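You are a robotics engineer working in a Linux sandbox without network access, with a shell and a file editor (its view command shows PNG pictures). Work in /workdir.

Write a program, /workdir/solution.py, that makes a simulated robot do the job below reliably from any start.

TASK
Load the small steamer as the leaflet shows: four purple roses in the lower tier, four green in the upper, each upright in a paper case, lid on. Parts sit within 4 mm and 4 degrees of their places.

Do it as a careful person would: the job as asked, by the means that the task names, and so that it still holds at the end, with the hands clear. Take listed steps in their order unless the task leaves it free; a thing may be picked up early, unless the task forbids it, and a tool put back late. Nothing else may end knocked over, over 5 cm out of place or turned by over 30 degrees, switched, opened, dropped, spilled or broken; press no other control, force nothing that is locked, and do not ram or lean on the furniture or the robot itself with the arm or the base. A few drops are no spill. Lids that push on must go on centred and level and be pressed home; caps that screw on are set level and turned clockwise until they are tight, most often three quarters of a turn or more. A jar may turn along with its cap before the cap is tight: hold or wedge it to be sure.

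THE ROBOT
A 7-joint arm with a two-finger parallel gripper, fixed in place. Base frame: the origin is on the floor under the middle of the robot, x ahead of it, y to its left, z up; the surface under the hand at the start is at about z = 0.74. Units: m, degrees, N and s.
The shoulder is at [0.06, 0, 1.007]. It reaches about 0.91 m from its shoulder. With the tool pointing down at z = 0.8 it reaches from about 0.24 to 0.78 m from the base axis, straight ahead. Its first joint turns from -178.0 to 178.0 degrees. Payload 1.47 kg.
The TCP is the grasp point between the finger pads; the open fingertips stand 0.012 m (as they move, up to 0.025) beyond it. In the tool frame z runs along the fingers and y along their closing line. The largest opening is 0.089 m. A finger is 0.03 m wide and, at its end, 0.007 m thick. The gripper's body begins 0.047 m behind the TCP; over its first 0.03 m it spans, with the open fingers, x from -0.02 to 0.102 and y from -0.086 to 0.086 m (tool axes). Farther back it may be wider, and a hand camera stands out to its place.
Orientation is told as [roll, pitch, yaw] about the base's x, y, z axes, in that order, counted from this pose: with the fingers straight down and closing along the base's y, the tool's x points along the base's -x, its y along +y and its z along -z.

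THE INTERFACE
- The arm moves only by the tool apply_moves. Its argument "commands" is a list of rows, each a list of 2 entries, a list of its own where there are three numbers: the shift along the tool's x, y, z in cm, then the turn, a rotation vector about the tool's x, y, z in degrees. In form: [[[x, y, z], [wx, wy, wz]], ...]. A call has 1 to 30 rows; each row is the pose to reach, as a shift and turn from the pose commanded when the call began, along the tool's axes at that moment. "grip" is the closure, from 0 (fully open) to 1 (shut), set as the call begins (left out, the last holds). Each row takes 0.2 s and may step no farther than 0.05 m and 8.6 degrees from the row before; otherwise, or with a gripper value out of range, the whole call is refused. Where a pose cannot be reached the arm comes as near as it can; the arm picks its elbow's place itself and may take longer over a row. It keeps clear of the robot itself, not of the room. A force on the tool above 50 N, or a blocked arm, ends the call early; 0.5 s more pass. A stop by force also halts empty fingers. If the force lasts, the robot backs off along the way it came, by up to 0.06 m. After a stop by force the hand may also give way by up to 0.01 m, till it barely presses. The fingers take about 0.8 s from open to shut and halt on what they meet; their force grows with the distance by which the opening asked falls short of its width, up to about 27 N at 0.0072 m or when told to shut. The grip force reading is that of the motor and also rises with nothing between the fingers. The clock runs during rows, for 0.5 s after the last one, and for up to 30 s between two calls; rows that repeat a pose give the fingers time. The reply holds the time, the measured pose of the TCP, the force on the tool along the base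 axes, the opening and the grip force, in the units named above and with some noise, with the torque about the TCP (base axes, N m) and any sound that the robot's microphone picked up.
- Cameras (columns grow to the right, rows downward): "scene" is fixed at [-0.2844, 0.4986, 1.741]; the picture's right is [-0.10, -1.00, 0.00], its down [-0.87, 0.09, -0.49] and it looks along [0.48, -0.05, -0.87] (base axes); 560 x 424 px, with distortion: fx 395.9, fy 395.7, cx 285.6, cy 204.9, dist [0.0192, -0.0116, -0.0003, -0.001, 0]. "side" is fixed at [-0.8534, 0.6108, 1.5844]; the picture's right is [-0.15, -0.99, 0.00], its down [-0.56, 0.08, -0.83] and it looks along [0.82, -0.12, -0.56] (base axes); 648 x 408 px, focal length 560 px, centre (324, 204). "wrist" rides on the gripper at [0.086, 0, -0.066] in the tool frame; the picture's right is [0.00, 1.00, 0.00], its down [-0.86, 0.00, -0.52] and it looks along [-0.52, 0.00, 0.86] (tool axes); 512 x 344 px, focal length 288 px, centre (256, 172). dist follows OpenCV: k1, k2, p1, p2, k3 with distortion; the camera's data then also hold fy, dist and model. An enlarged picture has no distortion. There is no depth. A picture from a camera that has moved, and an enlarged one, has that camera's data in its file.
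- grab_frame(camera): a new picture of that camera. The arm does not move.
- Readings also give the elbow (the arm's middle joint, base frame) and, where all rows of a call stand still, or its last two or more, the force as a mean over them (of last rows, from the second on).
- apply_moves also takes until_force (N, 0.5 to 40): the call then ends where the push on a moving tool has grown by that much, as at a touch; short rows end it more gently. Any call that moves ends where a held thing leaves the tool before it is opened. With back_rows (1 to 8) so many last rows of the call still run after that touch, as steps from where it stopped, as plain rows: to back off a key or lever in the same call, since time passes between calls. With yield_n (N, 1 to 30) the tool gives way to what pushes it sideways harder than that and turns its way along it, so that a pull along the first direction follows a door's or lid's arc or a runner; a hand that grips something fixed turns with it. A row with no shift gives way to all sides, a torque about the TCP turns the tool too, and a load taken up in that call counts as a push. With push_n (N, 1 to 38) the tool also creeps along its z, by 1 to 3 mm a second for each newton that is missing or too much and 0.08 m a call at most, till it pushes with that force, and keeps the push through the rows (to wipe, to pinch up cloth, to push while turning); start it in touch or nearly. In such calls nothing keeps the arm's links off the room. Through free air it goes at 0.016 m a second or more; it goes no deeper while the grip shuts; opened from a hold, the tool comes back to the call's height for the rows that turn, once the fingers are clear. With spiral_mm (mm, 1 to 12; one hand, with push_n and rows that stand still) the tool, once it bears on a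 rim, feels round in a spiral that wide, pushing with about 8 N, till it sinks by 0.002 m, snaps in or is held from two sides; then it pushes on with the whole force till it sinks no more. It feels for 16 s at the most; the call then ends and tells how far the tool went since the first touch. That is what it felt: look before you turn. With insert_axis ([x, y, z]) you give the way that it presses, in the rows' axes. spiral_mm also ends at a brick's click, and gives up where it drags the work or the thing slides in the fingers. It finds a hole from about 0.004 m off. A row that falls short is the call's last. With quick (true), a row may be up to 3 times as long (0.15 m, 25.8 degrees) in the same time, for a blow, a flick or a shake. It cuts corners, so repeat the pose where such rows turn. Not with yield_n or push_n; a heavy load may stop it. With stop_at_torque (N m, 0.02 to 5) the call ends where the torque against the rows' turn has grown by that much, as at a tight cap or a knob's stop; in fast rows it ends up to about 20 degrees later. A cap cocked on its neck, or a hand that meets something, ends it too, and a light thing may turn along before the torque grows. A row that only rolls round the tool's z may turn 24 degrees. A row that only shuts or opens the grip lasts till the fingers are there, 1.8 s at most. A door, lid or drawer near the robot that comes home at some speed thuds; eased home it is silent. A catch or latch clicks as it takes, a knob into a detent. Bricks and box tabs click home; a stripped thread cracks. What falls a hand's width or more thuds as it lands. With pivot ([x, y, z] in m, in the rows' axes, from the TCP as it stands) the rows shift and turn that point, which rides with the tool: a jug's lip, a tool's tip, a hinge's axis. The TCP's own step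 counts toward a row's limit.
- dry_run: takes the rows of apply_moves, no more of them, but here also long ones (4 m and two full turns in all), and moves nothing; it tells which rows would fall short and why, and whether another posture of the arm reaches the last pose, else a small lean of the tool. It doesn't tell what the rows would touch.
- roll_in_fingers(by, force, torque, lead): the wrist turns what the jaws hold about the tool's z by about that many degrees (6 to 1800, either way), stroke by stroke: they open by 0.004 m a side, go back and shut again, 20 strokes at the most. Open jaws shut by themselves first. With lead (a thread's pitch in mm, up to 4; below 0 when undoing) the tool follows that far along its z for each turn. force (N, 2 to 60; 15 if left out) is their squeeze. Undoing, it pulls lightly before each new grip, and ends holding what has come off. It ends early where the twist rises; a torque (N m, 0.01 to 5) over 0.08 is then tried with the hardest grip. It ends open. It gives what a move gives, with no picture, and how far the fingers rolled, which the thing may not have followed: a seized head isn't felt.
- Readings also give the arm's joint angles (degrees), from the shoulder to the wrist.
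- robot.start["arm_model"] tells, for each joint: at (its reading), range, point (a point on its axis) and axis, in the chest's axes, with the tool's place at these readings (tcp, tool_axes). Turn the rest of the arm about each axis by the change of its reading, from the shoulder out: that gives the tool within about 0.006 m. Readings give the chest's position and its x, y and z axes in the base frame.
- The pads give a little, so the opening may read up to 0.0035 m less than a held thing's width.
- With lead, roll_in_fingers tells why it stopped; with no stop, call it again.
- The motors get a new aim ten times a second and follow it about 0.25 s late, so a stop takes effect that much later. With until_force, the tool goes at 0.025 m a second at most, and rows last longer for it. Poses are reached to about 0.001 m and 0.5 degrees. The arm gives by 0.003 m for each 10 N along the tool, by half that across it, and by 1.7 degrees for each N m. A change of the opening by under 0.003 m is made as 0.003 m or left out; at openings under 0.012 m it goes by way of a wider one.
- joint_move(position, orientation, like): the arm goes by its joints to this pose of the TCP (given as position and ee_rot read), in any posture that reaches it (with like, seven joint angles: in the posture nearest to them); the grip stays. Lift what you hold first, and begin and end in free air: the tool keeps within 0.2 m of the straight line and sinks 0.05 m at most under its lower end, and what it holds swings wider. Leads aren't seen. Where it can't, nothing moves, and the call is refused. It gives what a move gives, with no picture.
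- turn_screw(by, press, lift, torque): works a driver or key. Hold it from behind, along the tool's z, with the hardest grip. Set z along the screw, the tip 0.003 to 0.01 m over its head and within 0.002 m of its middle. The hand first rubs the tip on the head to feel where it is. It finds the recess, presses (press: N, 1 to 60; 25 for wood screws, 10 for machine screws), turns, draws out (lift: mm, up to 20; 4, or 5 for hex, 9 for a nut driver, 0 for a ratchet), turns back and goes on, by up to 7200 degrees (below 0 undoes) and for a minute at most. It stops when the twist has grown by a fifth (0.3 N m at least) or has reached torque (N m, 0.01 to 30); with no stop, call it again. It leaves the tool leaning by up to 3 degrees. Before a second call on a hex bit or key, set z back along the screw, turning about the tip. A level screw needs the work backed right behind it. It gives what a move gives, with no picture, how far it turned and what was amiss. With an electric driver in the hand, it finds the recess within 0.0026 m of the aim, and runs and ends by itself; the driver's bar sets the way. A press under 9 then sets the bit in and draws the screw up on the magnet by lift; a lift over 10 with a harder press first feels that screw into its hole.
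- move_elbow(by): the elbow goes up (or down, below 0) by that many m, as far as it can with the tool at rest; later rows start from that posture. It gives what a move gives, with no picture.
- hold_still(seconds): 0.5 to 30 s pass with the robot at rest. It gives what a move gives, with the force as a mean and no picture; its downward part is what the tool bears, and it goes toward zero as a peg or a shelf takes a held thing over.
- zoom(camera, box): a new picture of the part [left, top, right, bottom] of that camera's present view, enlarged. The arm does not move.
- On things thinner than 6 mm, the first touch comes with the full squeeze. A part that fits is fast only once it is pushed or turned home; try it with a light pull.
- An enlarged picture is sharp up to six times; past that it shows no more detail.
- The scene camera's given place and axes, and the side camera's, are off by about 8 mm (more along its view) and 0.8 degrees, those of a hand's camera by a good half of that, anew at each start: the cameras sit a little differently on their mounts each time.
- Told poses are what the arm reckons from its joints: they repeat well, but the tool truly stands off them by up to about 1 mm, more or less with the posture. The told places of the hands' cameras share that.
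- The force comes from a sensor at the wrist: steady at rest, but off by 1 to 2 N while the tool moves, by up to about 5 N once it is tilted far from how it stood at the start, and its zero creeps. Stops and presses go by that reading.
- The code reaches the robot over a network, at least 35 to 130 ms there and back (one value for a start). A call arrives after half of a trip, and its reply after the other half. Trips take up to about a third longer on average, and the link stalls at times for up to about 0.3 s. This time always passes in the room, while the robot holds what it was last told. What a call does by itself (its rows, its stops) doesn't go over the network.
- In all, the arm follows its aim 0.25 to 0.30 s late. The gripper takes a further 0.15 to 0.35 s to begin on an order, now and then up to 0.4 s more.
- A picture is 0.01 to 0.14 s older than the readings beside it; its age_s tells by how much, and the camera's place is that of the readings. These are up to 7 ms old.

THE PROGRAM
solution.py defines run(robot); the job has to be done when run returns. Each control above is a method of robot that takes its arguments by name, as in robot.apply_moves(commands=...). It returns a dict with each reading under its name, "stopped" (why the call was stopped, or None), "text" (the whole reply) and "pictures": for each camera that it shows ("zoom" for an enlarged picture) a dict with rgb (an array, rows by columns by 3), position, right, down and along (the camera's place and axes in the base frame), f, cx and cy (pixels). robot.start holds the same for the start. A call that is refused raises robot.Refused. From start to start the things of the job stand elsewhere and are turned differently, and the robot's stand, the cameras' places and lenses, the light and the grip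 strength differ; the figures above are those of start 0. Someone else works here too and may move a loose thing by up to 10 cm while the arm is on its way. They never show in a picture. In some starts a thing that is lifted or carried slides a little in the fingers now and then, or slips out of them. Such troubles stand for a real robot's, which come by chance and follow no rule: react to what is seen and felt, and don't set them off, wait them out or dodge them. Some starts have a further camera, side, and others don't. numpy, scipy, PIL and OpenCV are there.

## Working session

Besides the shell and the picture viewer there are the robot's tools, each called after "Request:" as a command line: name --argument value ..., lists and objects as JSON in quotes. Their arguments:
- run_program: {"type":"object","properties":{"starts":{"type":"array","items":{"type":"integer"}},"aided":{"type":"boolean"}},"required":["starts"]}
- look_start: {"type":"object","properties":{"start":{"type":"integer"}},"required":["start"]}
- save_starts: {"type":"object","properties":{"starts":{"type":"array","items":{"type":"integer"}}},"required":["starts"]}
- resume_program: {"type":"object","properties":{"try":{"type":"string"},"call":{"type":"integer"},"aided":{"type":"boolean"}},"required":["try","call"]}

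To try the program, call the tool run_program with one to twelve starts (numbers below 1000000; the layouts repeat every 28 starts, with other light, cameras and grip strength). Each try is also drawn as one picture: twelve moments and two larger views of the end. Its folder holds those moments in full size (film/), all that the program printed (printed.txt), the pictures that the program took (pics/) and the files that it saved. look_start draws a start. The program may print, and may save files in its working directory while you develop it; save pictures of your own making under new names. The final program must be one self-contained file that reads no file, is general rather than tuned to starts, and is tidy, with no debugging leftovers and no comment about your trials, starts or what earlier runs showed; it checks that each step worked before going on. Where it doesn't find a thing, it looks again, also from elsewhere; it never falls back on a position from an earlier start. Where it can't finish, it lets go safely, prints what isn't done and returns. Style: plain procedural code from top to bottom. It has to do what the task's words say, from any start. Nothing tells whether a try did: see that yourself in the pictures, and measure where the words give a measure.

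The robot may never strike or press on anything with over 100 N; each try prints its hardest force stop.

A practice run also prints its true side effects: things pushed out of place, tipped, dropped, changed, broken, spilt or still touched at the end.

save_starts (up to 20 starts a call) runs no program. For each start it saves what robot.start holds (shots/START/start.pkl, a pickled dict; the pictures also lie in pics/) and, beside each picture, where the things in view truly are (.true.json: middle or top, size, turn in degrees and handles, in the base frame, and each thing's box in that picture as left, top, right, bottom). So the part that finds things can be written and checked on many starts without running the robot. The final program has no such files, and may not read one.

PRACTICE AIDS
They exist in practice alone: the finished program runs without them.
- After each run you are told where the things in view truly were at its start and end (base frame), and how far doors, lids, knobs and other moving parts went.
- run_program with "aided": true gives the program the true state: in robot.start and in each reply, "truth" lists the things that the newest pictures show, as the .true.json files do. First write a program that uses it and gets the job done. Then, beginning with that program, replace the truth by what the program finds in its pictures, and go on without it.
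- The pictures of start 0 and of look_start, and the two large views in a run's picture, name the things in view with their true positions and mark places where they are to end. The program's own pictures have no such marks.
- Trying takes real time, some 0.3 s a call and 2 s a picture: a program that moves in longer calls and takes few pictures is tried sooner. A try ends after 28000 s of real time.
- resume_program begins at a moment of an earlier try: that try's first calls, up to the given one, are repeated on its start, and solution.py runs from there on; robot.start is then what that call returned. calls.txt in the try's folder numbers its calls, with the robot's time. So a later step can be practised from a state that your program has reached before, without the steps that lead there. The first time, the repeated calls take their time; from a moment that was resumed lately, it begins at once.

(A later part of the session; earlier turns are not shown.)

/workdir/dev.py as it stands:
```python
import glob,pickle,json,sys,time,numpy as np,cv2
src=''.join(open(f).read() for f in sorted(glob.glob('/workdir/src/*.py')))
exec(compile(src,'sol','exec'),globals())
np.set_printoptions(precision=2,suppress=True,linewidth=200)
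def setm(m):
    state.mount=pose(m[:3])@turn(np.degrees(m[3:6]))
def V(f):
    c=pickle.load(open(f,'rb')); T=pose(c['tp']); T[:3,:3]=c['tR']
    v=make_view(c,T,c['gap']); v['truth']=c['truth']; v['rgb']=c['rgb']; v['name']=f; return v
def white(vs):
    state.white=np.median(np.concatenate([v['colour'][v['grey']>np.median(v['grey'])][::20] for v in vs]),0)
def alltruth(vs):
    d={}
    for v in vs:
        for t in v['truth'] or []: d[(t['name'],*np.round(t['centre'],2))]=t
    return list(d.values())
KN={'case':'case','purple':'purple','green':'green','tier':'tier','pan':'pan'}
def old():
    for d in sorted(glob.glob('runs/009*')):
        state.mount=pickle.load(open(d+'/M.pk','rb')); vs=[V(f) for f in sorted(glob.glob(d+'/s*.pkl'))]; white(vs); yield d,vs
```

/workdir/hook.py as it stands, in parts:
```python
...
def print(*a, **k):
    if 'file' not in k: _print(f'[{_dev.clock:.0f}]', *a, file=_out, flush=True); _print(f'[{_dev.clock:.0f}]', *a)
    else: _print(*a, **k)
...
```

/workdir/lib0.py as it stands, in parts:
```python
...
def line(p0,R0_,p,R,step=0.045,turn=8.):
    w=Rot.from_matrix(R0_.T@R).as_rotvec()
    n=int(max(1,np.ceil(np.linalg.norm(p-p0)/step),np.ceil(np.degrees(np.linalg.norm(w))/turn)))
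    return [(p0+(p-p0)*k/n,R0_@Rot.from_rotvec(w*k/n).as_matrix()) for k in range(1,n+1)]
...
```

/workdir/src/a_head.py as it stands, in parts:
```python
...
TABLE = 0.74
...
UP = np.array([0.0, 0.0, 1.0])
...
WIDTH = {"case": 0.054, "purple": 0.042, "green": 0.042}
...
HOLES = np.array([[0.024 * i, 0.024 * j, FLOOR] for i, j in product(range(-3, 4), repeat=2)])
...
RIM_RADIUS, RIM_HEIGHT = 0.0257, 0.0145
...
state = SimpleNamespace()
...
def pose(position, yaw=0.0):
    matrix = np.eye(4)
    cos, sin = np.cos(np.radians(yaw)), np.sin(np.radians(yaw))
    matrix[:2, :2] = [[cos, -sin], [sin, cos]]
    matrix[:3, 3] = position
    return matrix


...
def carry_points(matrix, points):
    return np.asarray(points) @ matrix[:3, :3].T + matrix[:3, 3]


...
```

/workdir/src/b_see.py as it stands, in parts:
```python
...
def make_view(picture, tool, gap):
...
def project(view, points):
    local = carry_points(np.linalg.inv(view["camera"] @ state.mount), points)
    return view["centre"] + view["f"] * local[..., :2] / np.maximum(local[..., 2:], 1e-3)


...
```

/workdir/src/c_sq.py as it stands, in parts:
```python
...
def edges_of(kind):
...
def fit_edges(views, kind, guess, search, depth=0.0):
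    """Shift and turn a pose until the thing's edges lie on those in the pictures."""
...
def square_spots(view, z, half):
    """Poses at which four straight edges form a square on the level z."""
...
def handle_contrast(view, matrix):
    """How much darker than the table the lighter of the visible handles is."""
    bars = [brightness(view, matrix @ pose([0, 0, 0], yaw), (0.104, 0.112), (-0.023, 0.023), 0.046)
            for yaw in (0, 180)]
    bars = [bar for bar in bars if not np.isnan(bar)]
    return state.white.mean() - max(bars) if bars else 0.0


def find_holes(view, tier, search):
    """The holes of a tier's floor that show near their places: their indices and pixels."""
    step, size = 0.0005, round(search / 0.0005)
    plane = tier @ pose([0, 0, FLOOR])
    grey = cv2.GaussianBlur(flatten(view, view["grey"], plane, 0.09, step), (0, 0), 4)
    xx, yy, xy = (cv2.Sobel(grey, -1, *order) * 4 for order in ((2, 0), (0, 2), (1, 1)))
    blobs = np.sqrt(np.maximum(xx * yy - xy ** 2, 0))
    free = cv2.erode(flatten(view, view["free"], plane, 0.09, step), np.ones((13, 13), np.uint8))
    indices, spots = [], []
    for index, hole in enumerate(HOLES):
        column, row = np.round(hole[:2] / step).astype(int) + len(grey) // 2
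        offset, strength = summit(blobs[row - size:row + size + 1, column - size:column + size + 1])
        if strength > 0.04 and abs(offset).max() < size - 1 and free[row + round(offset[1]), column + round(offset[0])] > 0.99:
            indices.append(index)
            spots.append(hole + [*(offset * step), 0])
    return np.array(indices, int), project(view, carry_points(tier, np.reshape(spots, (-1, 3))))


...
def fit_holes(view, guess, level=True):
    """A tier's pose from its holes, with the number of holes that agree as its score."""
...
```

```bash
cd /workdir; cat >> dev.py <<'E'
def W(f,restore=True):
    c=pickle.load(open(f,'rb')); c['rgb']=cv2.imdecode(c['rgb'],1)
    if restore: vars(state).update(c['state'])
    v=make_view(c,c['tool'],c['gap']); v.update(truth=c['truth'],rgb=c['rgb'],name=f,where=c['where'],st=c['state'],clock=c['clock']); return v
def views(d,pat=''):
    for f in sorted(glob.glob(d+'/view*.pkl')):
        if pat in pickle.load(open(f,'rb'))['where']: yield W(f)
def sheet(ims,cols=4,out='v/t.png',scale=1):
    ims=[np.ascontiguousarray(i) for i in ims]; ims+=[0*ims[0]]*(-len(ims)%cols)
    im=np.vstack([np.hstack(ims[i:i+cols]) for i in range(0,len(ims),cols)]); cv2.imwrite(out,cv2.resize(im,None,fx=scale,fy=scale,interpolation=cv2.INTER_AREA))
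def pic(v,txt=''):
    im=v['rgb'][:,:,::-1].copy(); cv2.putText(im,v['name'][-7:-4]+' '+v['where'][-30:]+' '+txt,(2,12),0,0.45,(0,0,255),1); return im
def draw(v,im,P,kind,col=(0,255,0)):
    if kind in WIDTH:
        a=np.linspace(0,6.28,30); r,z=(RIM_RADIUS,RIM_HEIGHT) if kind=='case' else (0.021,0.01)
        cv2.polylines(im,[np.round(project(v,carry_points(P,np.c_[r*np.cos(a),r*np.sin(a),0*a+z]))*16).astype(np.int32)],True,col,1,cv2.LINE_AA,4)
    else:
        for e in project(v,carry_points(P,edges_of(kind))): cv2.line(im,*[tuple(np.round(p*16).astype(int).clip(-30000,30000).tolist()) for p in e],col,1,cv2.LINE_AA,4)
    return im
E
cat > show.py <<'E'
from dev import *
d=sys.argv[1]; ims=[]
for a in sys.argv[2:]:
    if a[0].isdigit() and '_' in a: d='runs/'+a; continue
    ims+=[pic(W(f'{d}/view{int(a):03d}.pkl'))] if a.isdigit() else [pic(v) for v in views(d,a)]
sheet(ims,4 if len(ims)>6 else 3,scale=1 if len(ims)<=12 else 0.75)
E
cat > t3.py <<'E'
from dev import *
ims=[]
for f in ['021_start3/view%03d'%i for i in (0,1,2)]+['021_start8/view%03d'%i for i in (0,1,2,3,5,6,7,8,9,10,11,12,13)]:
    v=W('runs/'+f+'.pkl'); im=pic(v)
    if not hasattr(state,'white'): white([v])
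    for sp in square_spots(v,TABLE+0.065,0.084)[:3]:
        turns = [fit_edges([v], "pan", sp @ pose(-UP * 0.065, yaw), 0.014) for yaw in (0, 90)]
        pan = max(turns, key=lambda thing: handle_contrast(v, thing["pose"])); tier = fit_edges([v], "tier", pan["pose"], 0.014)
        print(f,sp[:2,3],round(handle_contrast(v,pan['pose']),2),round(pan['score'],2),round(tier['score'],2),fit_holes(v,tier['pose'],False)['score']); draw(v,im,tier['pose'],'tier')
    ims.append(im)
sheet(ims,4,scale=0.9)
E
python t3.py
```

```text
021_start3/view000 [ 0.71 -0.24] 0.8 0.37 0.45 49
021_start3/view000 [0.73 0.08] 0.6 0.31 0.29 0
021_start3/view000 [ 0.67 -0.24] 0.28 0.23 0.27 35
021_start3/view001 [ 0.72 -0.24] 0.5 0.28 0.36 38
021_start3/view001 [ 0.72 -0.26] 0.13 0.19 0.24 38
021_start3/view001 [ 0.72 -0.18] 0.31 0.2 0.21 27
021_start3/view002 [ 0.71 -0.24] 0.12 0.25 0.27 42
021_start3/view002 [ 0.71 -0.26] 0.12 0.25 0.27 42
021_start3/view002 [ 0.71 -0.15] 0.35 0.18 0.2 18
021_start8/view000 [ 0.79 -0.09] -0.15 0.14 0.12 0
021_start8/view000 [0.64 0.02] -0.12 0.17 0.16 0
021_start8/view000 [0.72 0.29] 0.23 0.17 0.18 20
021_start8/view001 [ 0.54 -0.1 ] 0.69 0.21 0.21 0
021_start8/view001 [ 0.37 -0.04] 0.66 0.19 0.19 5
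021_start8/view001 [ 0.31 -0.04] 1.17 0.22 0.2 2
021_start8/view002 [0.44 0.33] 0.11 0.2 0.17 4
021_start8/view002 [0.41 0.3 ] 0.22 0.23 0.19 3
021_start8/view002 [0.29 0.18] 0.92 0.19 0.2 3
021_start8/view003 [0.7  0.33] 0.51 0.38 0.42 24
021_start8/view003 [0.58 0.49] 0.21 0.24 0.23 0
021_start8/view003 [0.67 0.4 ] 0.08 0.23 0.2 5
021_start8/view005 [0.7  0.32] 0.51 0.33 0.36 19
021_start8/view005 [0.72 0.34] 0.75 0.31 0.36 19
021_start8/view005 [0.65 0.38] 0.06 0.2 0.23 13
021_start8/view006 [0.71 0.33] 0.97 0.36 0.41 25
021_start8/view006 [0.58 0.5 ] 0.1 0.27 0.25 2
021_start8/view006 [0.56 0.52] 0.71 0.38 0.37 0
021_start8/view007 [0.71 0.33] 0.3 0.3 0.34 22
021_start8/view007 [0.73 0.35] 0.84 0.3 0.34 22
021_start8/view007 [0.66 0.38] 0.15 0.19 0.22 18
021_start8/view008 [0.7  0.32] 0.51 0.33 0.37 19
021_start8/view008 [0.72 0.35] 0.62 0.27 0.28 22
021_start8/view008 [0.68 0.35] 0.67 0.26 0.27 20
021_start8/view009 [0.7  0.32] 0.9 0.26 0.29 25
021_start8/view009 [0.73 0.34] 0.09 0.26 0.24 24
021_start8/view009 [0.68 0.35] 1.12 0.16 0.16 0
021_start8/view010 [0.7  0.33] 0.49 0.37 0.38 26
021_start8/view010 [0.72 0.35] 0.89 0.3 0.39 26
021_start8/view010 [0.68 0.35] 0.74 0.3 0.32 27
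021_start8/view011 [0.69 0.34] 1.03 0.23 0.22 24
021_start8/view011 [0.72 0.31] 0.64 0.22 0.22 23
021_start8/view011 [0.72 0.37] 1.24 0.15 0.13 15
021_start8/view012 [0.71 0.34] 0.92 0.25 0.32 22
021_start8/view012 [0.66 0.34] 0.34 0.23 0.21 22
021_start8/view012 [0.7  0.37] 0.97 0.22 0.23 22
021_start8/view013 [0.71 0.33] 0.94 0.37 0.41 29
021_start8/view013 [0.56 0.52] 0.65 0.39 0.39 0
021_start8/view013 [0.58 0.5 ] 0.08 0.27 0.26 4
```

View /workdir/v/t.png

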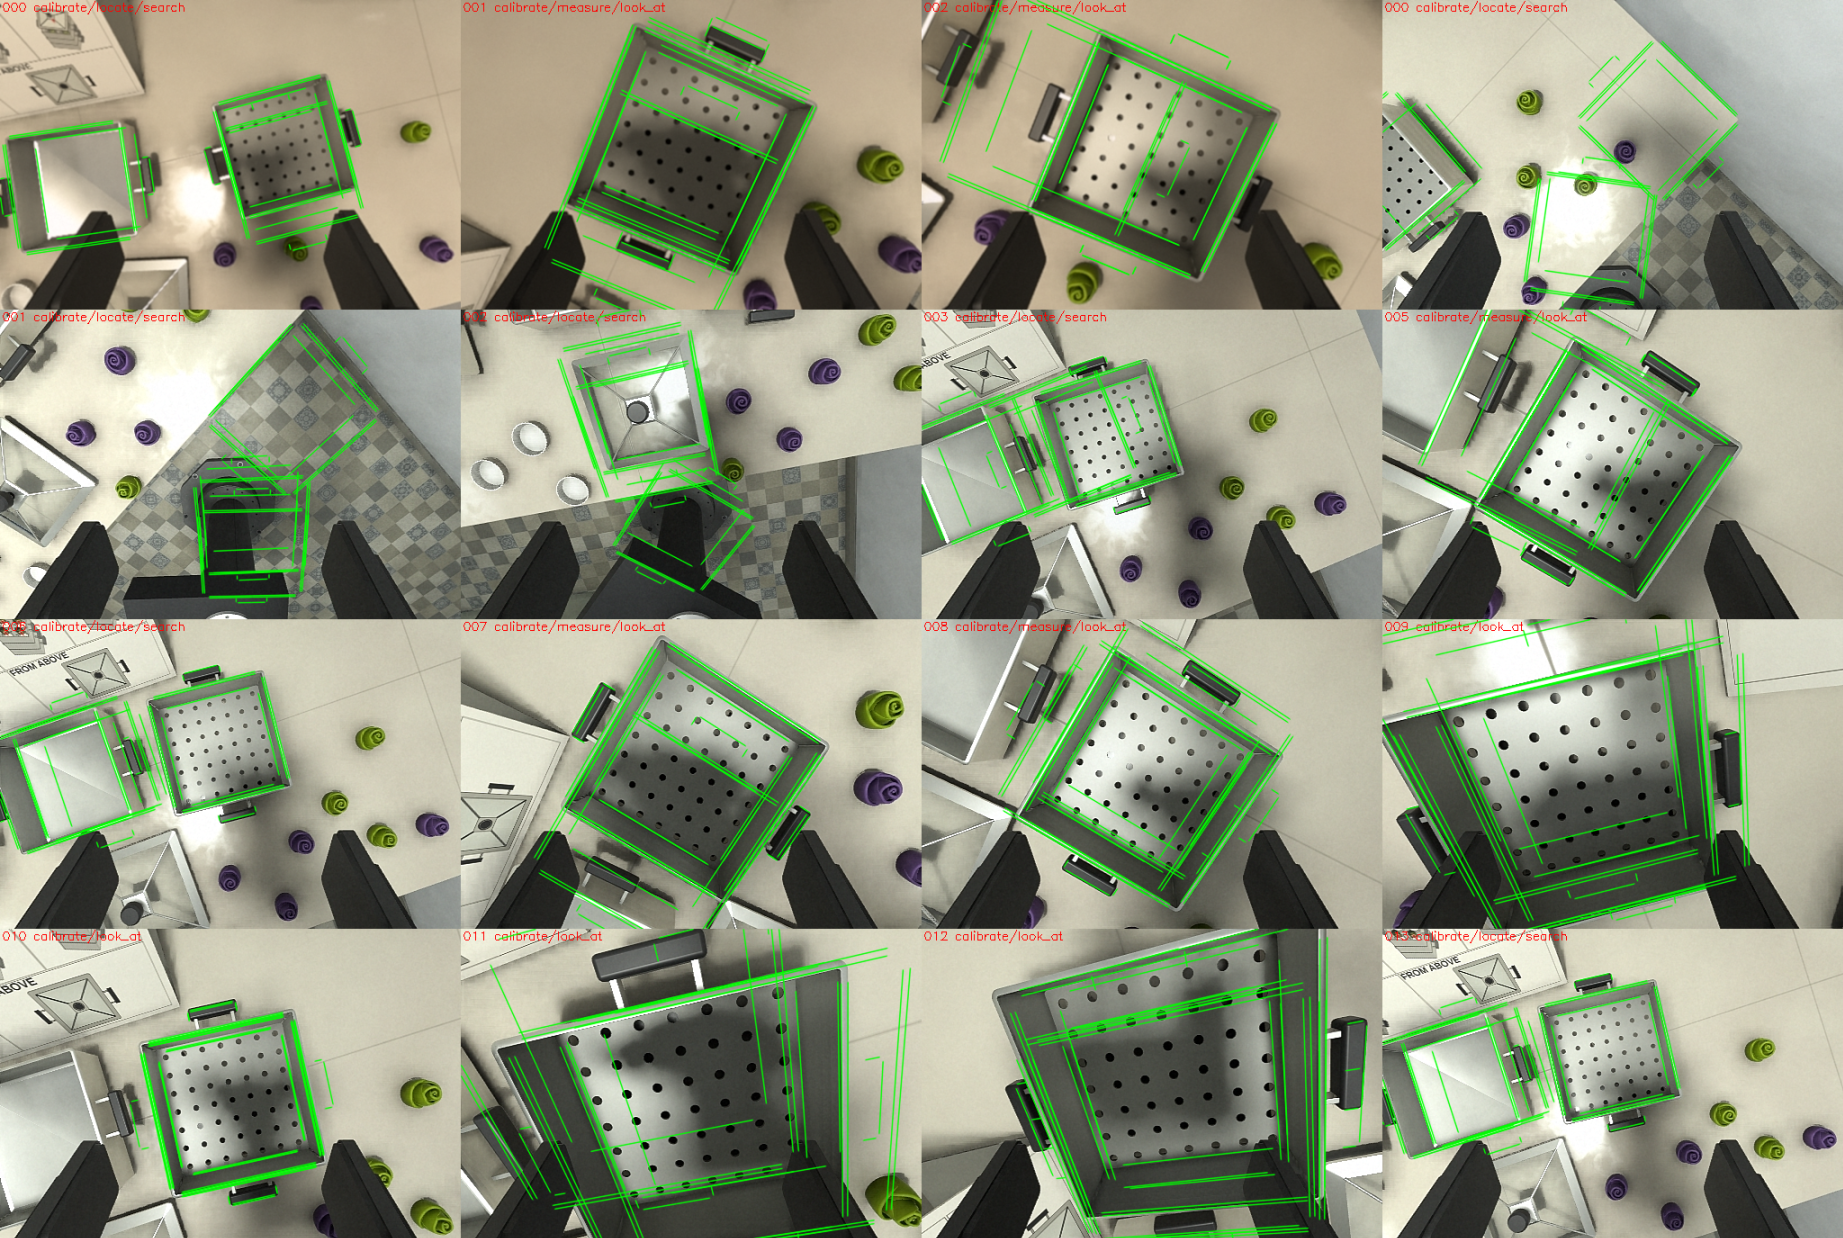

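```bash
cd /workdir; python - <<'E'
s=open('src/c_sq.py').read()
s=s.replace('''0.09, step), (0, 0), 4)
    xx, yy, xy = (cv2.Sobel(grey, -1, *order) * 4 for''','''0.09, step), (0, 0), SG)
    xx, yy, xy = (cv2.Sobel(grey, -1, *order) * SG ** 2 / 4 for''').replace('def find_holes','SG = 4\ndef find_holes')
open('src/c_sq.py','w').write(s)
E
cat > t3.py <<'E'
import dev
from dev import *
sets={'8':[W('runs/021_start8/view%03d.pkl'%i) for i in (3,5,6,7,8,9,10,11,12)],'3':[W('runs/021_start3/view%03d.pkl'%i) for i in (0,1,2)],
 '22i':list(views('runs/021_start22','inspect')),'22s':list(views('runs/021_start22','set_round'))}
for k,vs in sets.items():
  for dev.SG in (4,5,6,7):
    r=[]
    for v in vs:
        vars(state).update(v['st'])
        g=state.stack[-1]['pose'] if state.stack else pose([0.704,0.324,TABLE],40) if k=='8' else pose([0.715,-0.24,TABLE],-89)
        h=fit_holes(v,g,k[:2]=='22'); i,p=find_holes(v,h['pose'],0.003); e=np.linalg.norm(project(v,carry_points(h['pose'],HOLES[i]))-p,axis=1)
        r.append([h['score'],np.median(e)])
    r=np.array(r); print(k,dev.SG,r[:,0].astype(int),np.median(r[:,1]).round(2))
E
python t3.py; python show.py runs/021_start22 inspect
```

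```text
8 4 [24 19 25 22 18 25 26 24 22] 0.79
8 5 [46 31 44 29 35 31 40 37 29] 0.44
8 6 [48 40 46 37 41 38 46 40 35] 0.33
8 7 [48 42 46 41 43 41 47 40 40] 0.3
3 4 [49 38 42] 0.29
3 5 [49 44 45] 0.23
3 6 [49 46 45] 0.19
3 7 [43 46 46] 0.16
22i 4 [25 23 21 14 15 11 19 16 12 30 27 20] 0.87
22i 5 [38 29 25 20 21 19 21 20 20 39 34 28] 0.57
22i 6 [40 31 30 21 23 20 22 20 22 40 35 28] 0.5
22i 7 [42 34 30 22 23 20 21 19 22 41 37 29] 0.48
22s 4 [ 6  6  5  9  6  4  5 11 12  6  0  7] nan
22s 5 [10  9  7  9  7  9  8 12 11  5  0  9] nan
22s 6 [11 10 10  9  9  7 10 13 12  7  0 10] 0.65
22s 7 [10 10 11  9  8  9 10 12 12  7  0 10] 0.69
numpy/_core/fromnumeric.py:3860: RuntimeWarning: Mean of empty slice.
  return _methods._mean(a, axis=axis, dtype=dtype,
numpy/_core/_methods.py:144: RuntimeWarning: invalid value encountered in scalar divide
  ret = ret.dtype.type(ret / rcount)
```

View /workdir/v/t.png

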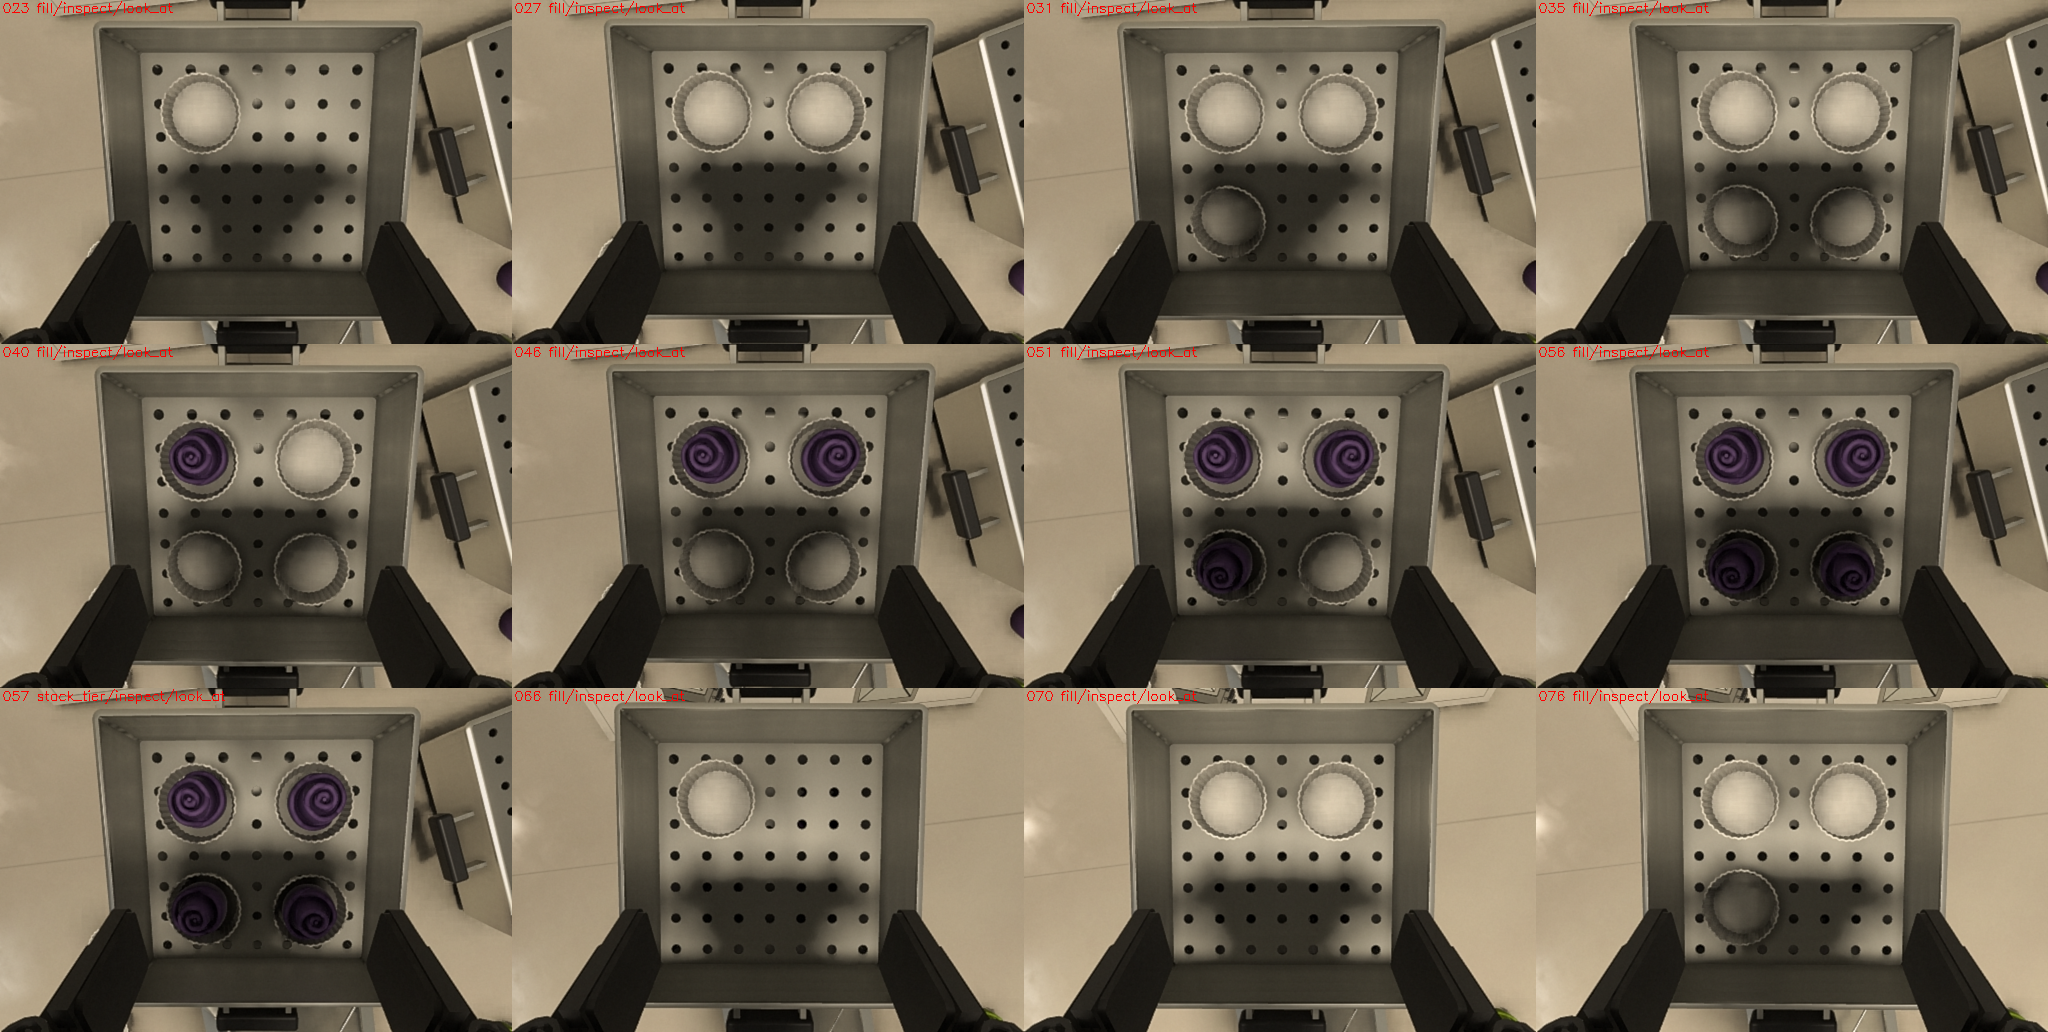

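```bash
cd /workdir; cut -c1-190 runs/021_start22/log.txt | sed -n '36,120p'
```

```text
[88] stack_tier/take_square/travel/move 8 p [34. 64.] [561. 862.] err [0.7 0.3 0.3] 0.3 gap 0.0201 0.1 F [0.2, -0.4, 0.2] q [ 44  24 -11 104   6  53 -68]  
[88] VIEW 17 stack_tier/take_square
[89] stack_tier/take_square/grasp/settle/move 2 p [34. 64.] [560. 862.] err [-0.6 -0.2  0.1] 0.5 gap 0.0201 0.0 F [-0.1, -0.2, 0.3] q [ 44  24 -11 104   5  53 -67]  
[92] stack_tier/take_square/grasp/lower/move 6 p [34. 64.] [560. 810.] err [-0.1  0.1 -0.1] 0.3 gap 0.0201 0.0 F [-0.2, 0.1, 0.3] q [ 42  29 -10 106   7  46 -68]  
[94] stack_tier/take_square/grasp/lower/move 3 p [34. 64.] [560. 807.] err [ 0.   0.1 -0.1] 0.3 gap 0.0201 0.1 F [-0.1, -0.2, 0.4] q [ 42  29 -10 106   7  46 -68]  
[95] stack_tier/take_square/grasp/set_gap 1 p [34. 64.] [560. 807.] err [-0.1  0.2  0.1] 0.7 gap 0.0028 24.9 F [0.2, -0.1, 0.1] q [ 43  29 -10 106   6  46 -68]  
[97] stack_tier/take_square/move 7 p [34. 64.] [561. 837.] err [ 0.5  0.  -0.2] 0.1 gap 0.0028 25.7 F [0.0, -0.4, -3.1] q [ 44  26 -12 105   6  50 -68]  
[100] stack_tier/seat_square/travel/rise/move 10 p [34. 64.] [560. 905.] err [-0.3 -0.4  0.6] 0.0 gap 0.0028 25.1 F [0.0, -0.2, -3.2] q [ 44  21 -12 101   4  59 -67]  
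[105] stack_tier/seat_square/travel/move 23 p [ 1. -9.] [581. 901.] err [ 1.3  0.2 -2.6] 0.3 gap 0.0028 25.1 F [-0.2, -0.5, -3.1] q [ 30  29 -35  95  18  62  -3]  
[107] stack_tier/seat_square/travel/move 5 p [ 1. -9.] [579. 886.] err [-0.6 -0.1  0.1] 0.3 gap 0.0028 24.9 F [-0.1, -0.3, -2.9] q [ 30  29 -35  97  19  60  -3]  
[107] VIEW 18 stack_tier/seat_square
[109] stack_tier/seat_square/settle/move 5 p [ 1. -8.] [579. 870.] err [-0.   0.   0.1] 0.2 gap 0.0028 25.4 F [-0.1, -0.4, -3.0] q [ 31  31 -35  97  20  59  -5]  
[110] stack_tier/seat_square/lower/move 5 p [ 1. -8.] [579. 856.] err [ 0.1 -0.1  0.1] 0.2 gap 0.0028 24.6 F [-0.4, -0.2, -3.0] q [ 30  32 -35  98  21  57  -5]  
[112] stack_tier/seat_square/lower/move 3 p [ 1. -8.] [579. 856.] err [0.1 0.4 2.5] 0.4 gap 0.0031 25.4 F [-0.5, -0.5, -1.6] q [ 30  32 -35  98  20  57  -5] stopped in row 3: the force on th
[113] stack_tier/seat_square/release/set_gap 1 p [ 1. -8.] [579. 856.] err [ 0.2 -0.3 -0.1] 0.0 gap 0.0201 0.2 F [-0.3, -0.2, 0.4] q [ 30  32 -35  98  20  57  -5]  
[114] stack_tier/seat_square/release/rise/move 3 p [ 1. -8.] [579. 862.] err [-0.1 -0.1  0.1] 0.0 gap 0.0201 0.1 F [0.3, -0.5, 0.1] q [ 30  32 -35  97  20  58  -4]  
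[117] stack_tier/look_at/travel/move 8 p [-7.  0.] [552. 926.] err [-0.   0.9  0.2] 0.2 gap 0.0887 0.1 F [0.3, 0.2, 0.1] q [ 36   8 -43 126  10  27  -8]  
[117] VIEW 19 stack_tier/look_at
[117] tier 33 [ 0.79 -1.11  0.68] 0.046807814343772555
[126] fill/take_round/travel/move 22 p [ 54. -49.] [567. 902.] err [ 0.8 -0.2  0.7] 0.4 gap 0.0679 0.2 F [0.1, -0.2, 0.4] q [ 82  18 -26 111  -6  44  56]  
[128] fill/take_round/travel/move 8 p [ 54. -48.] [566. 814.] err [ 0.1 -0.3 -0.6] 0.4 gap 0.0679 0.2 F [0.0, -0.3, 0.0] q [ 79  27 -24 115  -3  32  56]  
[128] VIEW 20 fill/take_round
[129] fill/take_round/grasp/settle/move 2 p [ 54. -49.] [568. 814.] err [0.2 0.4 0.4] 0.5 gap 0.0679 0.0 F [0.1, -0.1, 0.0] q [ 78  26 -23 115  -3  32  55]  
[130] fill/take_round/grasp/settle/move 2 p [ 54. -49.] [568. 814.] err [-0.2  0.1 -0.1] 0.5 gap 0.0679 0.1 F [0.1, -0.3, 0.1] q [ 79  27 -24 114  -4  32  57]  
[131] fill/take_round/grasp/settle/move 2 p [ 54. -49.] [567. 814.] err [-0.2 -0.4  0.3] 0.3 gap 0.0679 0.1 F [0.0, -0.2, -0.1] q [ 78  26 -23 115  -3  31  56]  
[134] fill/take_round/grasp/lower/move 6 p [ 54. -49.] [568. 773.] err [ 0.2 -0.2  0.3] 0.4 gap 0.0679 0.2 F [0.2, -0.5, 0.4] q [ 78  32 -22 115  -2  26  56]  
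[135] fill/take_round/grasp/lower/move 3 p [ 54. -49.] [567. 769.] err [ 0.  -0.4 -0.4] 0.6 gap 0.0679 0.2 F [0.2, 0.1, 0.3] q [ 77  32 -22 114  -2  27  56]  
[137] fill/take_round/grasp/set_gap 1 p [ 54. -49.] [567. 769.] err [0.  0.1 0.2] 0.1 gap 0.0533 6.6 F [0.1, 0.0, 0.5] q [ 77  32 -22 114  -2  27  56]  
[137] VIEW 21 fill/take_round
[139] fill/take_round/move 7 p [ 54. -49.] [568. 799.] err [ 0.1  0.1 -0.2] 0.0 gap 0.0533 6.7 F [0.2, -0.2, -0.1] q [ 78  29 -22 114  -3  31  56]  
[142] fill/set_round/travel/rise/move 12 p [ 54. -49.] [568. 917.] err [ 0.1 -0.1  0.7] 0.0 gap 0.0533 6.3 F [0.1, -0.2, 0.1] q [ 82  17 -26 109  -6  47  56]  
[148] fill/set_round/travel/move 26 p [-4. 43.] [609. 915.] err [ 1.2  0.3 -0.6] 0.1 gap 0.0533 6.5 F [-0.2, -0.6, 0.1] q [ 14  24 -25 100  27  51 -62]  
[148] VIEW 22 fill/set_round
[150] fill/set_round/settle/move 6 p [-4. 43.] [607. 897.] err [-0.5  0.4 -0.8] 0.1 gap 0.0533 6.4 F [-0.1, -0.4, 0.3] q [ 14  25 -24 101  28  48 -64]  
[151] fill/set_round/settle/move 3 p [-4. 43.] [608. 898.] err [ 0.6 -0.1  0.5] 0.6 gap 0.0533 6.4 F [0.0, -0.3, 0.2] q [ 14  25 -24 101  28  49 -63]  
[152] fill/set_round/settle/move 2 p [-4. 43.] [607. 897.] err [-0.3 -0.  -0.4] 0.1 gap 0.0533 6.3 F [0.1, -0.3, 0.0] q [ 14  25 -24 101  28  49 -64]  
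[156] fill/set_round/lower/move 9 p [-4. 43.] [608. 834.] err [ 0.2  0.3 -0.3] 0.1 gap 0.0533 6.7 F [0.2, -0.4, 0.3] q [ 13  31 -23 103  34  42 -68]  
[157] fill/set_round/lower/move 3 p [-4. 42.] [608. 833.] err [0.8 0.5 1.8] 0.2 gap 0.0533 6.6 F [0.5, -0.3, 1.7] q [ 13  31 -23 103  34  42 -69]  
[158] fill/set_round/release/set_gap 1 p [-4. 43.] [608. 832.] err [-0.8 -0.4 -1.8] 0.1 gap 0.0583 0.1 F [0.0, -0.4, 0.1] q [ 13  31 -23 104  34  41 -69]  
[160] fill/set_round/release/rise/move 7 p [-4. 43.] [607. 911.] err [-0.2  0.   0.7] 0.1 gap 0.0583 0.1 F [0.2, -0.6, 0.4] q [ 15  24 -25 100  28  50 -63]  
[163] fill/inspect/look_at/travel/move 11 p [-7.  0.] [554. 926.] err [0.4 0.4 0.1] 0.2 gap 0.0883 0.0 F [0.3, -0.2, 0.1] q [ 31   7 -38 125   9  27  -7]  
[163] VIEW 23 fill/inspect/look_at
[171] fill/take_round/travel/move 18 p [ 41. -67.] [493. 900.] err [ 0.9  0.3 -0.7] 0.1 gap 0.0676 0.1 F [0.0, -0.4, 0.2] q [ 72   6 -26 123 -16  47  82]  
[173] fill/take_round/travel/move 7 p [ 41. -67.] [491. 815.] err [-0.8 -0.3  0.1] 0.1 gap 0.0676 0.1 F [-0.2, -0.2, 0.1] q [ 70  16 -24 128 -14  33  83]  
[173] VIEW 24 fill/take_round
[174] fill/take_round/grasp/settle/move 3 p [ 41. -67.] [495. 815.] err [1.1 0.7 0.4] 0.2 gap 0.0676 0.1 F [0.0, -0.7, 0.4] q [ 69  17 -24 127 -13  34  83]  
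[176] fill/take_round/grasp/settle/move 2 p [ 41. -67.] [492. 815.] err [-0.6 -1.1  0.4] 0.2 gap 0.0676 0.0 F [-0.4, -0.2, 0.3] q [ 69  16 -24 128 -14  34  83]  
[177] fill/take_round/grasp/settle/move 2 p [ 41. -67.] [494. 814.] err [ 0.3  0.6 -0.5] 0.6 gap 0.0676 0.1 F [0.0, -0.3, 0.0] q [ 70  17 -24 127 -14  34  84]  
[179] fill/take_round/grasp/lower/move 6 p [ 41. -67.] [493. 773.] err [ 0.  -0.3 -0. ] 0.2 gap 0.0676 0.0 F [-0.2, -0.3, 0.3] q [ 70  23 -25 128 -10  27  82]  
[180] fill/take_round/grasp/lower/move 3 p [ 41. -67.] [493. 769.] err [ 0.1 -0.3 -0.4] 0.3 gap 0.0676 0.1 F [-0.1, -0.3, 0.4] q [ 70  23 -25 128 -10  26  82]  
[183] fill/take_round/grasp/set_gap 1 p [ 41. -67.] [493. 769.] err [0.  0.  0.2] 0.0 gap 0.0542 8.1 F [-0.1, -0.4, 0.5] q [ 70  23 -25 128 -10  26  82]  
[183] VIEW 25 fill/take_round
[185] fill/take_round/move 7 p [ 42. -67.] [493. 800.] err [-0.8  0.7  0.5] 0.0 gap 0.0542 7.3 F [0.0, 0.0, -0.1] q [ 71  19 -26 128 -12  31  82]  
[188] fill/set_round/travel/rise/move 12 p [ 42. -67.] [493. 915.] err [-0.2 -0.7 -0.3] 0.0 gap 0.0542 7.4 F [0.0, -0.1, -0.1] q [ 72   5 -26 122 -16  50  82]  
[194] fill/set_round/travel/move 25 p [-10. -43.] [606. 916.] err [-1.  -0.3  0.7] 0.4 gap 0.0542 7.2 F [-0.1, -0.1, -0.2] q [ 26  26 -39 102   8  47  40]  
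[194] VIEW 26 fill/set_round
[196] fill/set_round/settle/move 6 p [-10. -43.] [607. 898.] err [ 0.3  0.5 -0.1] 0.3 gap 0.0542 7.6 F [0.1, -0.1, 0.0] q [ 27  29 -40 102  10  45  39]  
[199] fill/set_round/lower/move 9 p [-10. -43.] [608. 835.] err [ 0.4 -0.1 -0. ] 0.5 gap 0.0542 7.6 F [-0.1, -0.1, -0.1] q [ 25  34 -37 105  13  37  38]  
[200] fill/set_round/lower/move 3 p [-10. -42.] [608. 833.] err [0.5 0.3 1.8] 0.4 gap 0.0542 7.7 F [-0.2, -0.1, 0.7] q [ 24  34 -36 105  14  36  37] stopped in row 3: the force on the tool c
[202] fill/set_round/release/set_gap 1 p [-10. -42.] [608. 833.] err [0.1 0.  0. ] 0.0 gap 0.0589 0.1 F [-0.1, 0.0, 0.4] q [ 24  34 -36 105  14  36  37]  
[204] fill/set_round/release/rise/move 7 p [-10. -42.] [608. 910.] err [-0.   0.3  0.1] 0.0 gap 0.0589 0.1 F [-0.2, -0.4, 0.2] q [ 27  27 -40 102   9  46  39]  
[207] fill/inspect/look_at/travel/move 11 p [-7.  0.] [553. 926.] err [-0.1 -0.1 -0.2] 0.3 gap 0.0887 0.1 F [0.2, 0.0, 0.1] q [ 24   7 -32 125   7  27  -5]  
[207] VIEW 27 fill/inspect/look_at
[213] fill/take_round/travel/move 15 p [ 32. -73.] [473. 902.] err [1.1 0.2 0.2] 0.3 gap 0.0676 0.1 F [0.3, -0.2, 0.2] q [ 53   3 -14 127 -25  49  97]  
[215] fill/take_round/travel/move 8 p [ 32. -73.] [472. 815.] err [-0.2 -0.   0. ] 0.2 gap 0.0676 0.1 F [0.2, -0.3, 0.7] q [ 57  14 -19 130 -27  36 101]  
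[215] VIEW 28 fill/take_round
[217] fill/take_round/grasp/settle/move 2 p [ 32. -73.] [473. 815.] err [ 0.1 -0.6  0. ] 0.2 gap 0.0676 0.0 F [0.2, -0.3, 0.5] q [ 57  14 -19 130 -27  36 101]  
[219] fill/take_round/grasp/lower/move 6 p [ 32. -73.] [474. 773.] err [ 0.2  0.8 -0.3] 0.2 gap 0.0676 0.0 F [-0.1, -0.1, 0.4] q [ 56  20 -19 130 -28  30 104]  
[221] fill/take_round/grasp/lower/move 3 p [ 32. -73.] [473. 771.] err [-0.5 -0.2  0.3] 0.6 gap 0.0676 0.0 F [0.1, -0.3, 0.3] q [ 56  20 -18 131 -27  29 103]  
[222] fill/take_round/grasp/set_gap 1 p [ 32. -73.] [473. 771.] err [0.  0.1 0.2] 0.0 gap 0.0536 7.4 F [0.0, -0.3, 0.6] q [ 56  20 -18 131 -27  29 103]  
[222] VIEW 29 fill/take_round
[225] fill/take_round/move 7 p [ 32. -73.] [474. 800.] err [ 0.4  0.5 -0.4] 0.0 gap 0.0536 6.5 F [-0.1, 0.0, 0.0] q [ 56  16 -18 131 -26  33 101]  
[228] fill/set_round/travel/rise/move 12 p [ 32. -73.] [474. 916.] err [-0.4  0.6 -0.3] 0.4 gap 0.0536 7.1 F [0.1, -0.3, 0.1] q [ 56   2 -16 125 -24  52  95]  
[232] fill/set_round/travel/move 18 p [14. 30.] [507. 917.] err [-0.3 -0.2  0.3] 0.3 gap 0.0536 6.9 F [-0.1, -0.1, 0.2] q [ 45   1 -34 131  20  33 -48]  
[236] fill/set_round/travel/move 18 p [ -4. 133.] [541. 916.] err [ 0.9 -0.3  0.2] 0.2 gap 0.0536 7.2 F [0.1, -0.2, 0.4] q [  16   32  -34   85   29   86 -152]  
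[236] VIEW 30 fill/set_round
[238] fill/set_round/settle/move 6 p [ -3. 132.] [540. 899.] err [-0.1  0.9  0.5] 0.4 gap 0.0536 6.7 F [0.3, -0.3, 0.2] q [  17   33  -34   87   29   83 -152]  
[240] fill/set_round/settle/move 3 p [ -4. 133.] [540. 898.] err [-0.4 -0.3 -0.4] 0.2 gap 0.0536 6.9 F [0.1, -0.4, 0.5] q [  16   33  -34   88   29   83 -153]  
[243] fill/set_round/lower/move 9 p [ -4. 133.] [541. 836.] err [0.4 0.2 0.2] 0.2 gap 0.0536 7.0 F [0.0, -0.2, 0.4] q [  15   37  -31   91   32   76 -155]  
[244] fill/set_round/lower/move 3 p [ -3. 133.] [541. 835.] err [0.6 0.3 2.4] 0.2 gap 0.0536 7.0 F [0.1, -0.4, 0.5] q [  15   37  -31   91   31   75 -155] stopped in row 3: the force on the 
[246] fill/set_round/release/set_gap 1 p [ -3. 133.] [541. 835.] err [0.  0.1 0. ] 0.0 gap 0.0589 0.1 F [0.2, -0.4, 0.3] q [  15   37  -31   91   31   75 -155]  
[248] fill/set_round/release/rise/move 7 p [ -4. 133.] [541. 910.] err [-0.1 -0.7 -0.3] 0.0 gap 0.0589 0.0 F [-0.1, -0.6, 0.3] q [  14   32  -31   86   28   84 -152]  
[254] fill/inspect/look_at/travel/move 29 p [-7. -0.] [553. 926.] err [0.4 0.3 0.5] 0.2 gap 0.0887 0.1 F [-0.2, -0.2, 0.2] q [ 55  13 -63 125  22  29 -16]  
[254] VIEW 31 fill/inspect/look_at
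[262] fill/take_round/travel/move 21 p [ 50. -73.] [436. 901.] err [-1.1 -0.2 -0.6] 0.3 gap 0.0676 0.1 F [0.2, -0.4, 0.2] q [151  36 -97 134  23  48  61]  
```

```bash
cd /workdir; grep -n "" runs/021_start22/log.txt | awk -F'[][]' '$2>=580 && $2<=652' | cut -c1-200; python show.py runs/021_start22 71 72 73 74 75 21 22 37 38 39 17 18
```

```text
286:[584] fill/take_round/travel/move 15 p [ 29. -85.] [337. 963.] err [-0.3 -1.2  0.3] 0.2 gap 0.0679 0.0 F [-0.5, -0.3, 0.5] q [ 10 -28  28 143  -8  63  95]  
287:[586] fill/take_round/travel/move 9 p [ 29. -85.] [337. 815.] err [-0.9  0.1 -0.6] 0.2 gap 0.0679 0.1 F [-0.6, -0.3, 0.5] q [  2  -8  37 154 -26  37 116]  
288:[586] VIEW 71 fill/take_round
289:[588] fill/take_round/grasp/settle/move 3 p [ 29. -85.] [341. 815.] err [-0.3 -0.   0.3] 0.2 gap 0.0679 0.0 F [-0.3, -0.5, 0.6] q [  1  -8  37 153 -26  37 116]  
290:[590] fill/take_round/grasp/lower/move 6 p [ 29. -85.] [342. 773.] err [0.4 0.8 0. ] 0.4 gap 0.0679 0.0 F [-0.2, -0.6, 0.3] q [ -1   3  37 152 -42  33 129]  
291:[592] fill/take_round/grasp/lower/move 3 p [ 29. -85.] [341. 770.] err [ 0.4 -0.  -0.4] 0.2 gap 0.0679 0.1 F [-0.2, -0.5, 0.4] q [ -1   4  36 152 -44  34 130]  
292:[593] fill/take_round/grasp/set_gap 1 p [ 29. -85.] [341. 770.] err [-0.1 -0.5  0.1] 0.0 gap 0.0521 14.9 F [-0.4, -0.3, 0.3] q [ -1   4  36 152 -43  34 130]  
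293:[593] VIEW 72 fill/take_round
294:[594] fill/take_round/move 7 p [ 29. -85.] [341. 776.] err [ -0.2   0.4 -23.7] 0.0 gap 0.0524 1.9 F [-0.4, -0.5, 0.2] q [ -1   2  37 152 -41  34 128] stopped in row 2: the held thing left the tool
295:[594] Trying again: the paper case is not in the hand
296:[597] recover/rise/move 11 p [ 29. -85.] [340. 974.] err [-0.6 -0.6  0. ] 0.0 gap 0.0524 2.2 F [-0.3, -0.3, 0.1] q [  9 -28  28 142  -8  64  94]  
297:[600] fill/take_round/travel/move 8 p [ 12. -85.] [291. 973.] err [ 0.4  0.1 -0.1] 0.2 gap 0.0685 0.1 F [-0.4, -0.2, 0.4] q [  2 -38  20 149  -8  68  96]  
298:[603] fill/take_round/travel/move 10 p [ 12. -86.] [290. 815.] err [-0.3 -0.1 -0.1] 0.3 gap 0.0685 0.1 F [-0.2, -0.4, 0.3] q [ -6 -18  31 163 -18  37 112]  
299:[603] VIEW 73 fill/take_round
300:[604] fill/take_round/grasp/settle/move 3 p [ 11. -85.] [293. 816.] err [ 0.7 -0.7  0.5] 0.3 gap 0.0685 0.0 F [-0.4, -0.1, -0.1] q [ -6 -18  30 163 -18  36 111]  
301:[605] fill/take_round/grasp/settle/move 2 p [ 11. -85.] [292. 815.] err [ 0.2  0.6 -0.6] 0.2 gap 0.0685 0.1 F [-0.5, 0.0, 0.3] q [ -7 -18  31 163 -19  37 112]  
302:[606] fill/take_round/grasp/settle/move 2 p [ 11. -85.] [291. 816.] err [-0.5 -0.5  0.5] 0.2 gap 0.0685 0.0 F [-0.6, -0.4, 0.2] q [ -6 -18  30 163 -19  37 112]  
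303:[609] fill/take_round/grasp/lower/move 6 p [ 11. -85.] [292. 773.] err [0.3 0.5 0. ] 0.2 gap 0.0685 0.1 F [-0.5, -0.4, 0.3] q [-14  -7  35 162 -34  29 125]  
304:[610] fill/take_round/grasp/lower/move 3 p [ 11. -85.] [292. 770.] err [ 0.1  0.3 -0.5] 0.5 gap 0.0685 0.1 F [-0.3, -0.5, 0.1] q [-15  -6  35 162 -36  28 126]  
305:[612] fill/take_round/grasp/set_gap 1 p [ 11. -85.] [292. 770.] err [-0.2 -1.2  0.1] 0.1 gap 0.0549 7.5 F [-0.3, -0.4, 0.3] q [-15  -6  35 163 -36  28 126]  
306:[612] VIEW 74 fill/take_round
307:[614] fill/take_round/move 7 p [ 11. -85.] [292. 800.] err [-0.3  0.5  0. ] 0.0 gap 0.0549 8.1 F [-0.4, -0.4, 0.2] q [ -9 -15  32 163 -23  33 115]  
308:[618] fill/set_round/travel/rise/move 15 p [ 11. -85.] [293. 978.] err [1.2 0.9 0.6] 0.3 gap 0.0549 8.9 F [-0.3, -0.2, 0.0] q [  1 -38  21 148  -8  68  94]  
309:[623] fill/set_round/travel/move 22 p [ 4. 23.] [417. 977.] err [-0.1  0.5 -1.1] 0.3 gap 0.0542 8.2 F [-0.4, -0.9, 0.4] q [ 31 -26 -29 144  -6  41 -21]  
310:[628] fill/set_round/travel/move 22 p [ -4. 133.] [541. 978.] err [-0.   0.1  0.4] 0.2 gap 0.0542 8.4 F [-0.4, -0.4, 0.4] q [  24   34  -49   78   34   97 -154]  
311:[628] VIEW 75 fill/set_round
312:[630] fill/set_round/settle/move 6 p [ -4. 133.] [541. 960.] err [-0.4  0.2  0.2] 0.2 gap 0.0542 8.2 F [-0.4, -0.6, 0.5] q [  24   35  -48   80   35   94 -154]  
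313:[634] fill/set_round/lower/move 9 p [ -4. 133.] [542. 896.] err [ 0.1  0.2 -0.1] 0.5 gap 0.0542 8.2 F [-0.3, -0.4, 0.3] q [  25   38  -47   86   37   87 -158]  
314:[635] fill/set_round/lower/move 3 p [ -4. 132.] [541. 895.] err [-0.   0.4  1.7] 0.3 gap 0.0542 7.7 F [-0.3, -0.7, 0.4] q [  25   38  -47   86   37   87 -157] stopped in row 3: the force on the to
315:[637] fill/set_round/release/set_gap 1 p [ -4. 132.] [541. 895.] err [0. 0. 0.] 0.0 gap 0.0589 0.2 F [-0.4, -0.4, 0.3] q [  25   38  -47   86   37   87 -157]  
316:[639] fill/set_round/release/rise/move 7 p [ -4. 133.] [541. 972.] err [ 0.  -0.6  0. ] 0.0 gap 0.0589 0.0 F [-0.3, -0.3, 0.3] q [  23   34  -46   78   34   96 -153]  
317:[646] fill/inspect/look_at/travel/move 29 p [-7.  0.] [542. 984.] err [ 0.4  0.3 -0.2] 0.3 gap 0.0887 0.1 F [-0.3, -0.4, 0.2] q [ 86  27 -99 126  47  37 -33]  
318:[646] VIEW 76 fill/inspect/look_at
319:[646] Trying again: there is no way to take a paper case
320:[648] recover/take_posture/move 8 p [-7.  0.] [ 541. 1078.] err [-0.4  0.   0.2] 0.0 gap 0.0887 0.0 F [-0.1, -0.4, 0.2] q [  91   30 -111  116   42   52  -29]  
321:[652] Trying again: there is no way to take a paper case
322:[652] Trying again: there is no way to take a paper case
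323:[652] Trying again: there is no way to take a paper case
324:[652] Trying again: there is no way to take a paper case
325:[652] Trying again: there is no way to take a paper case
326:[652] end; real 831 views 77
```

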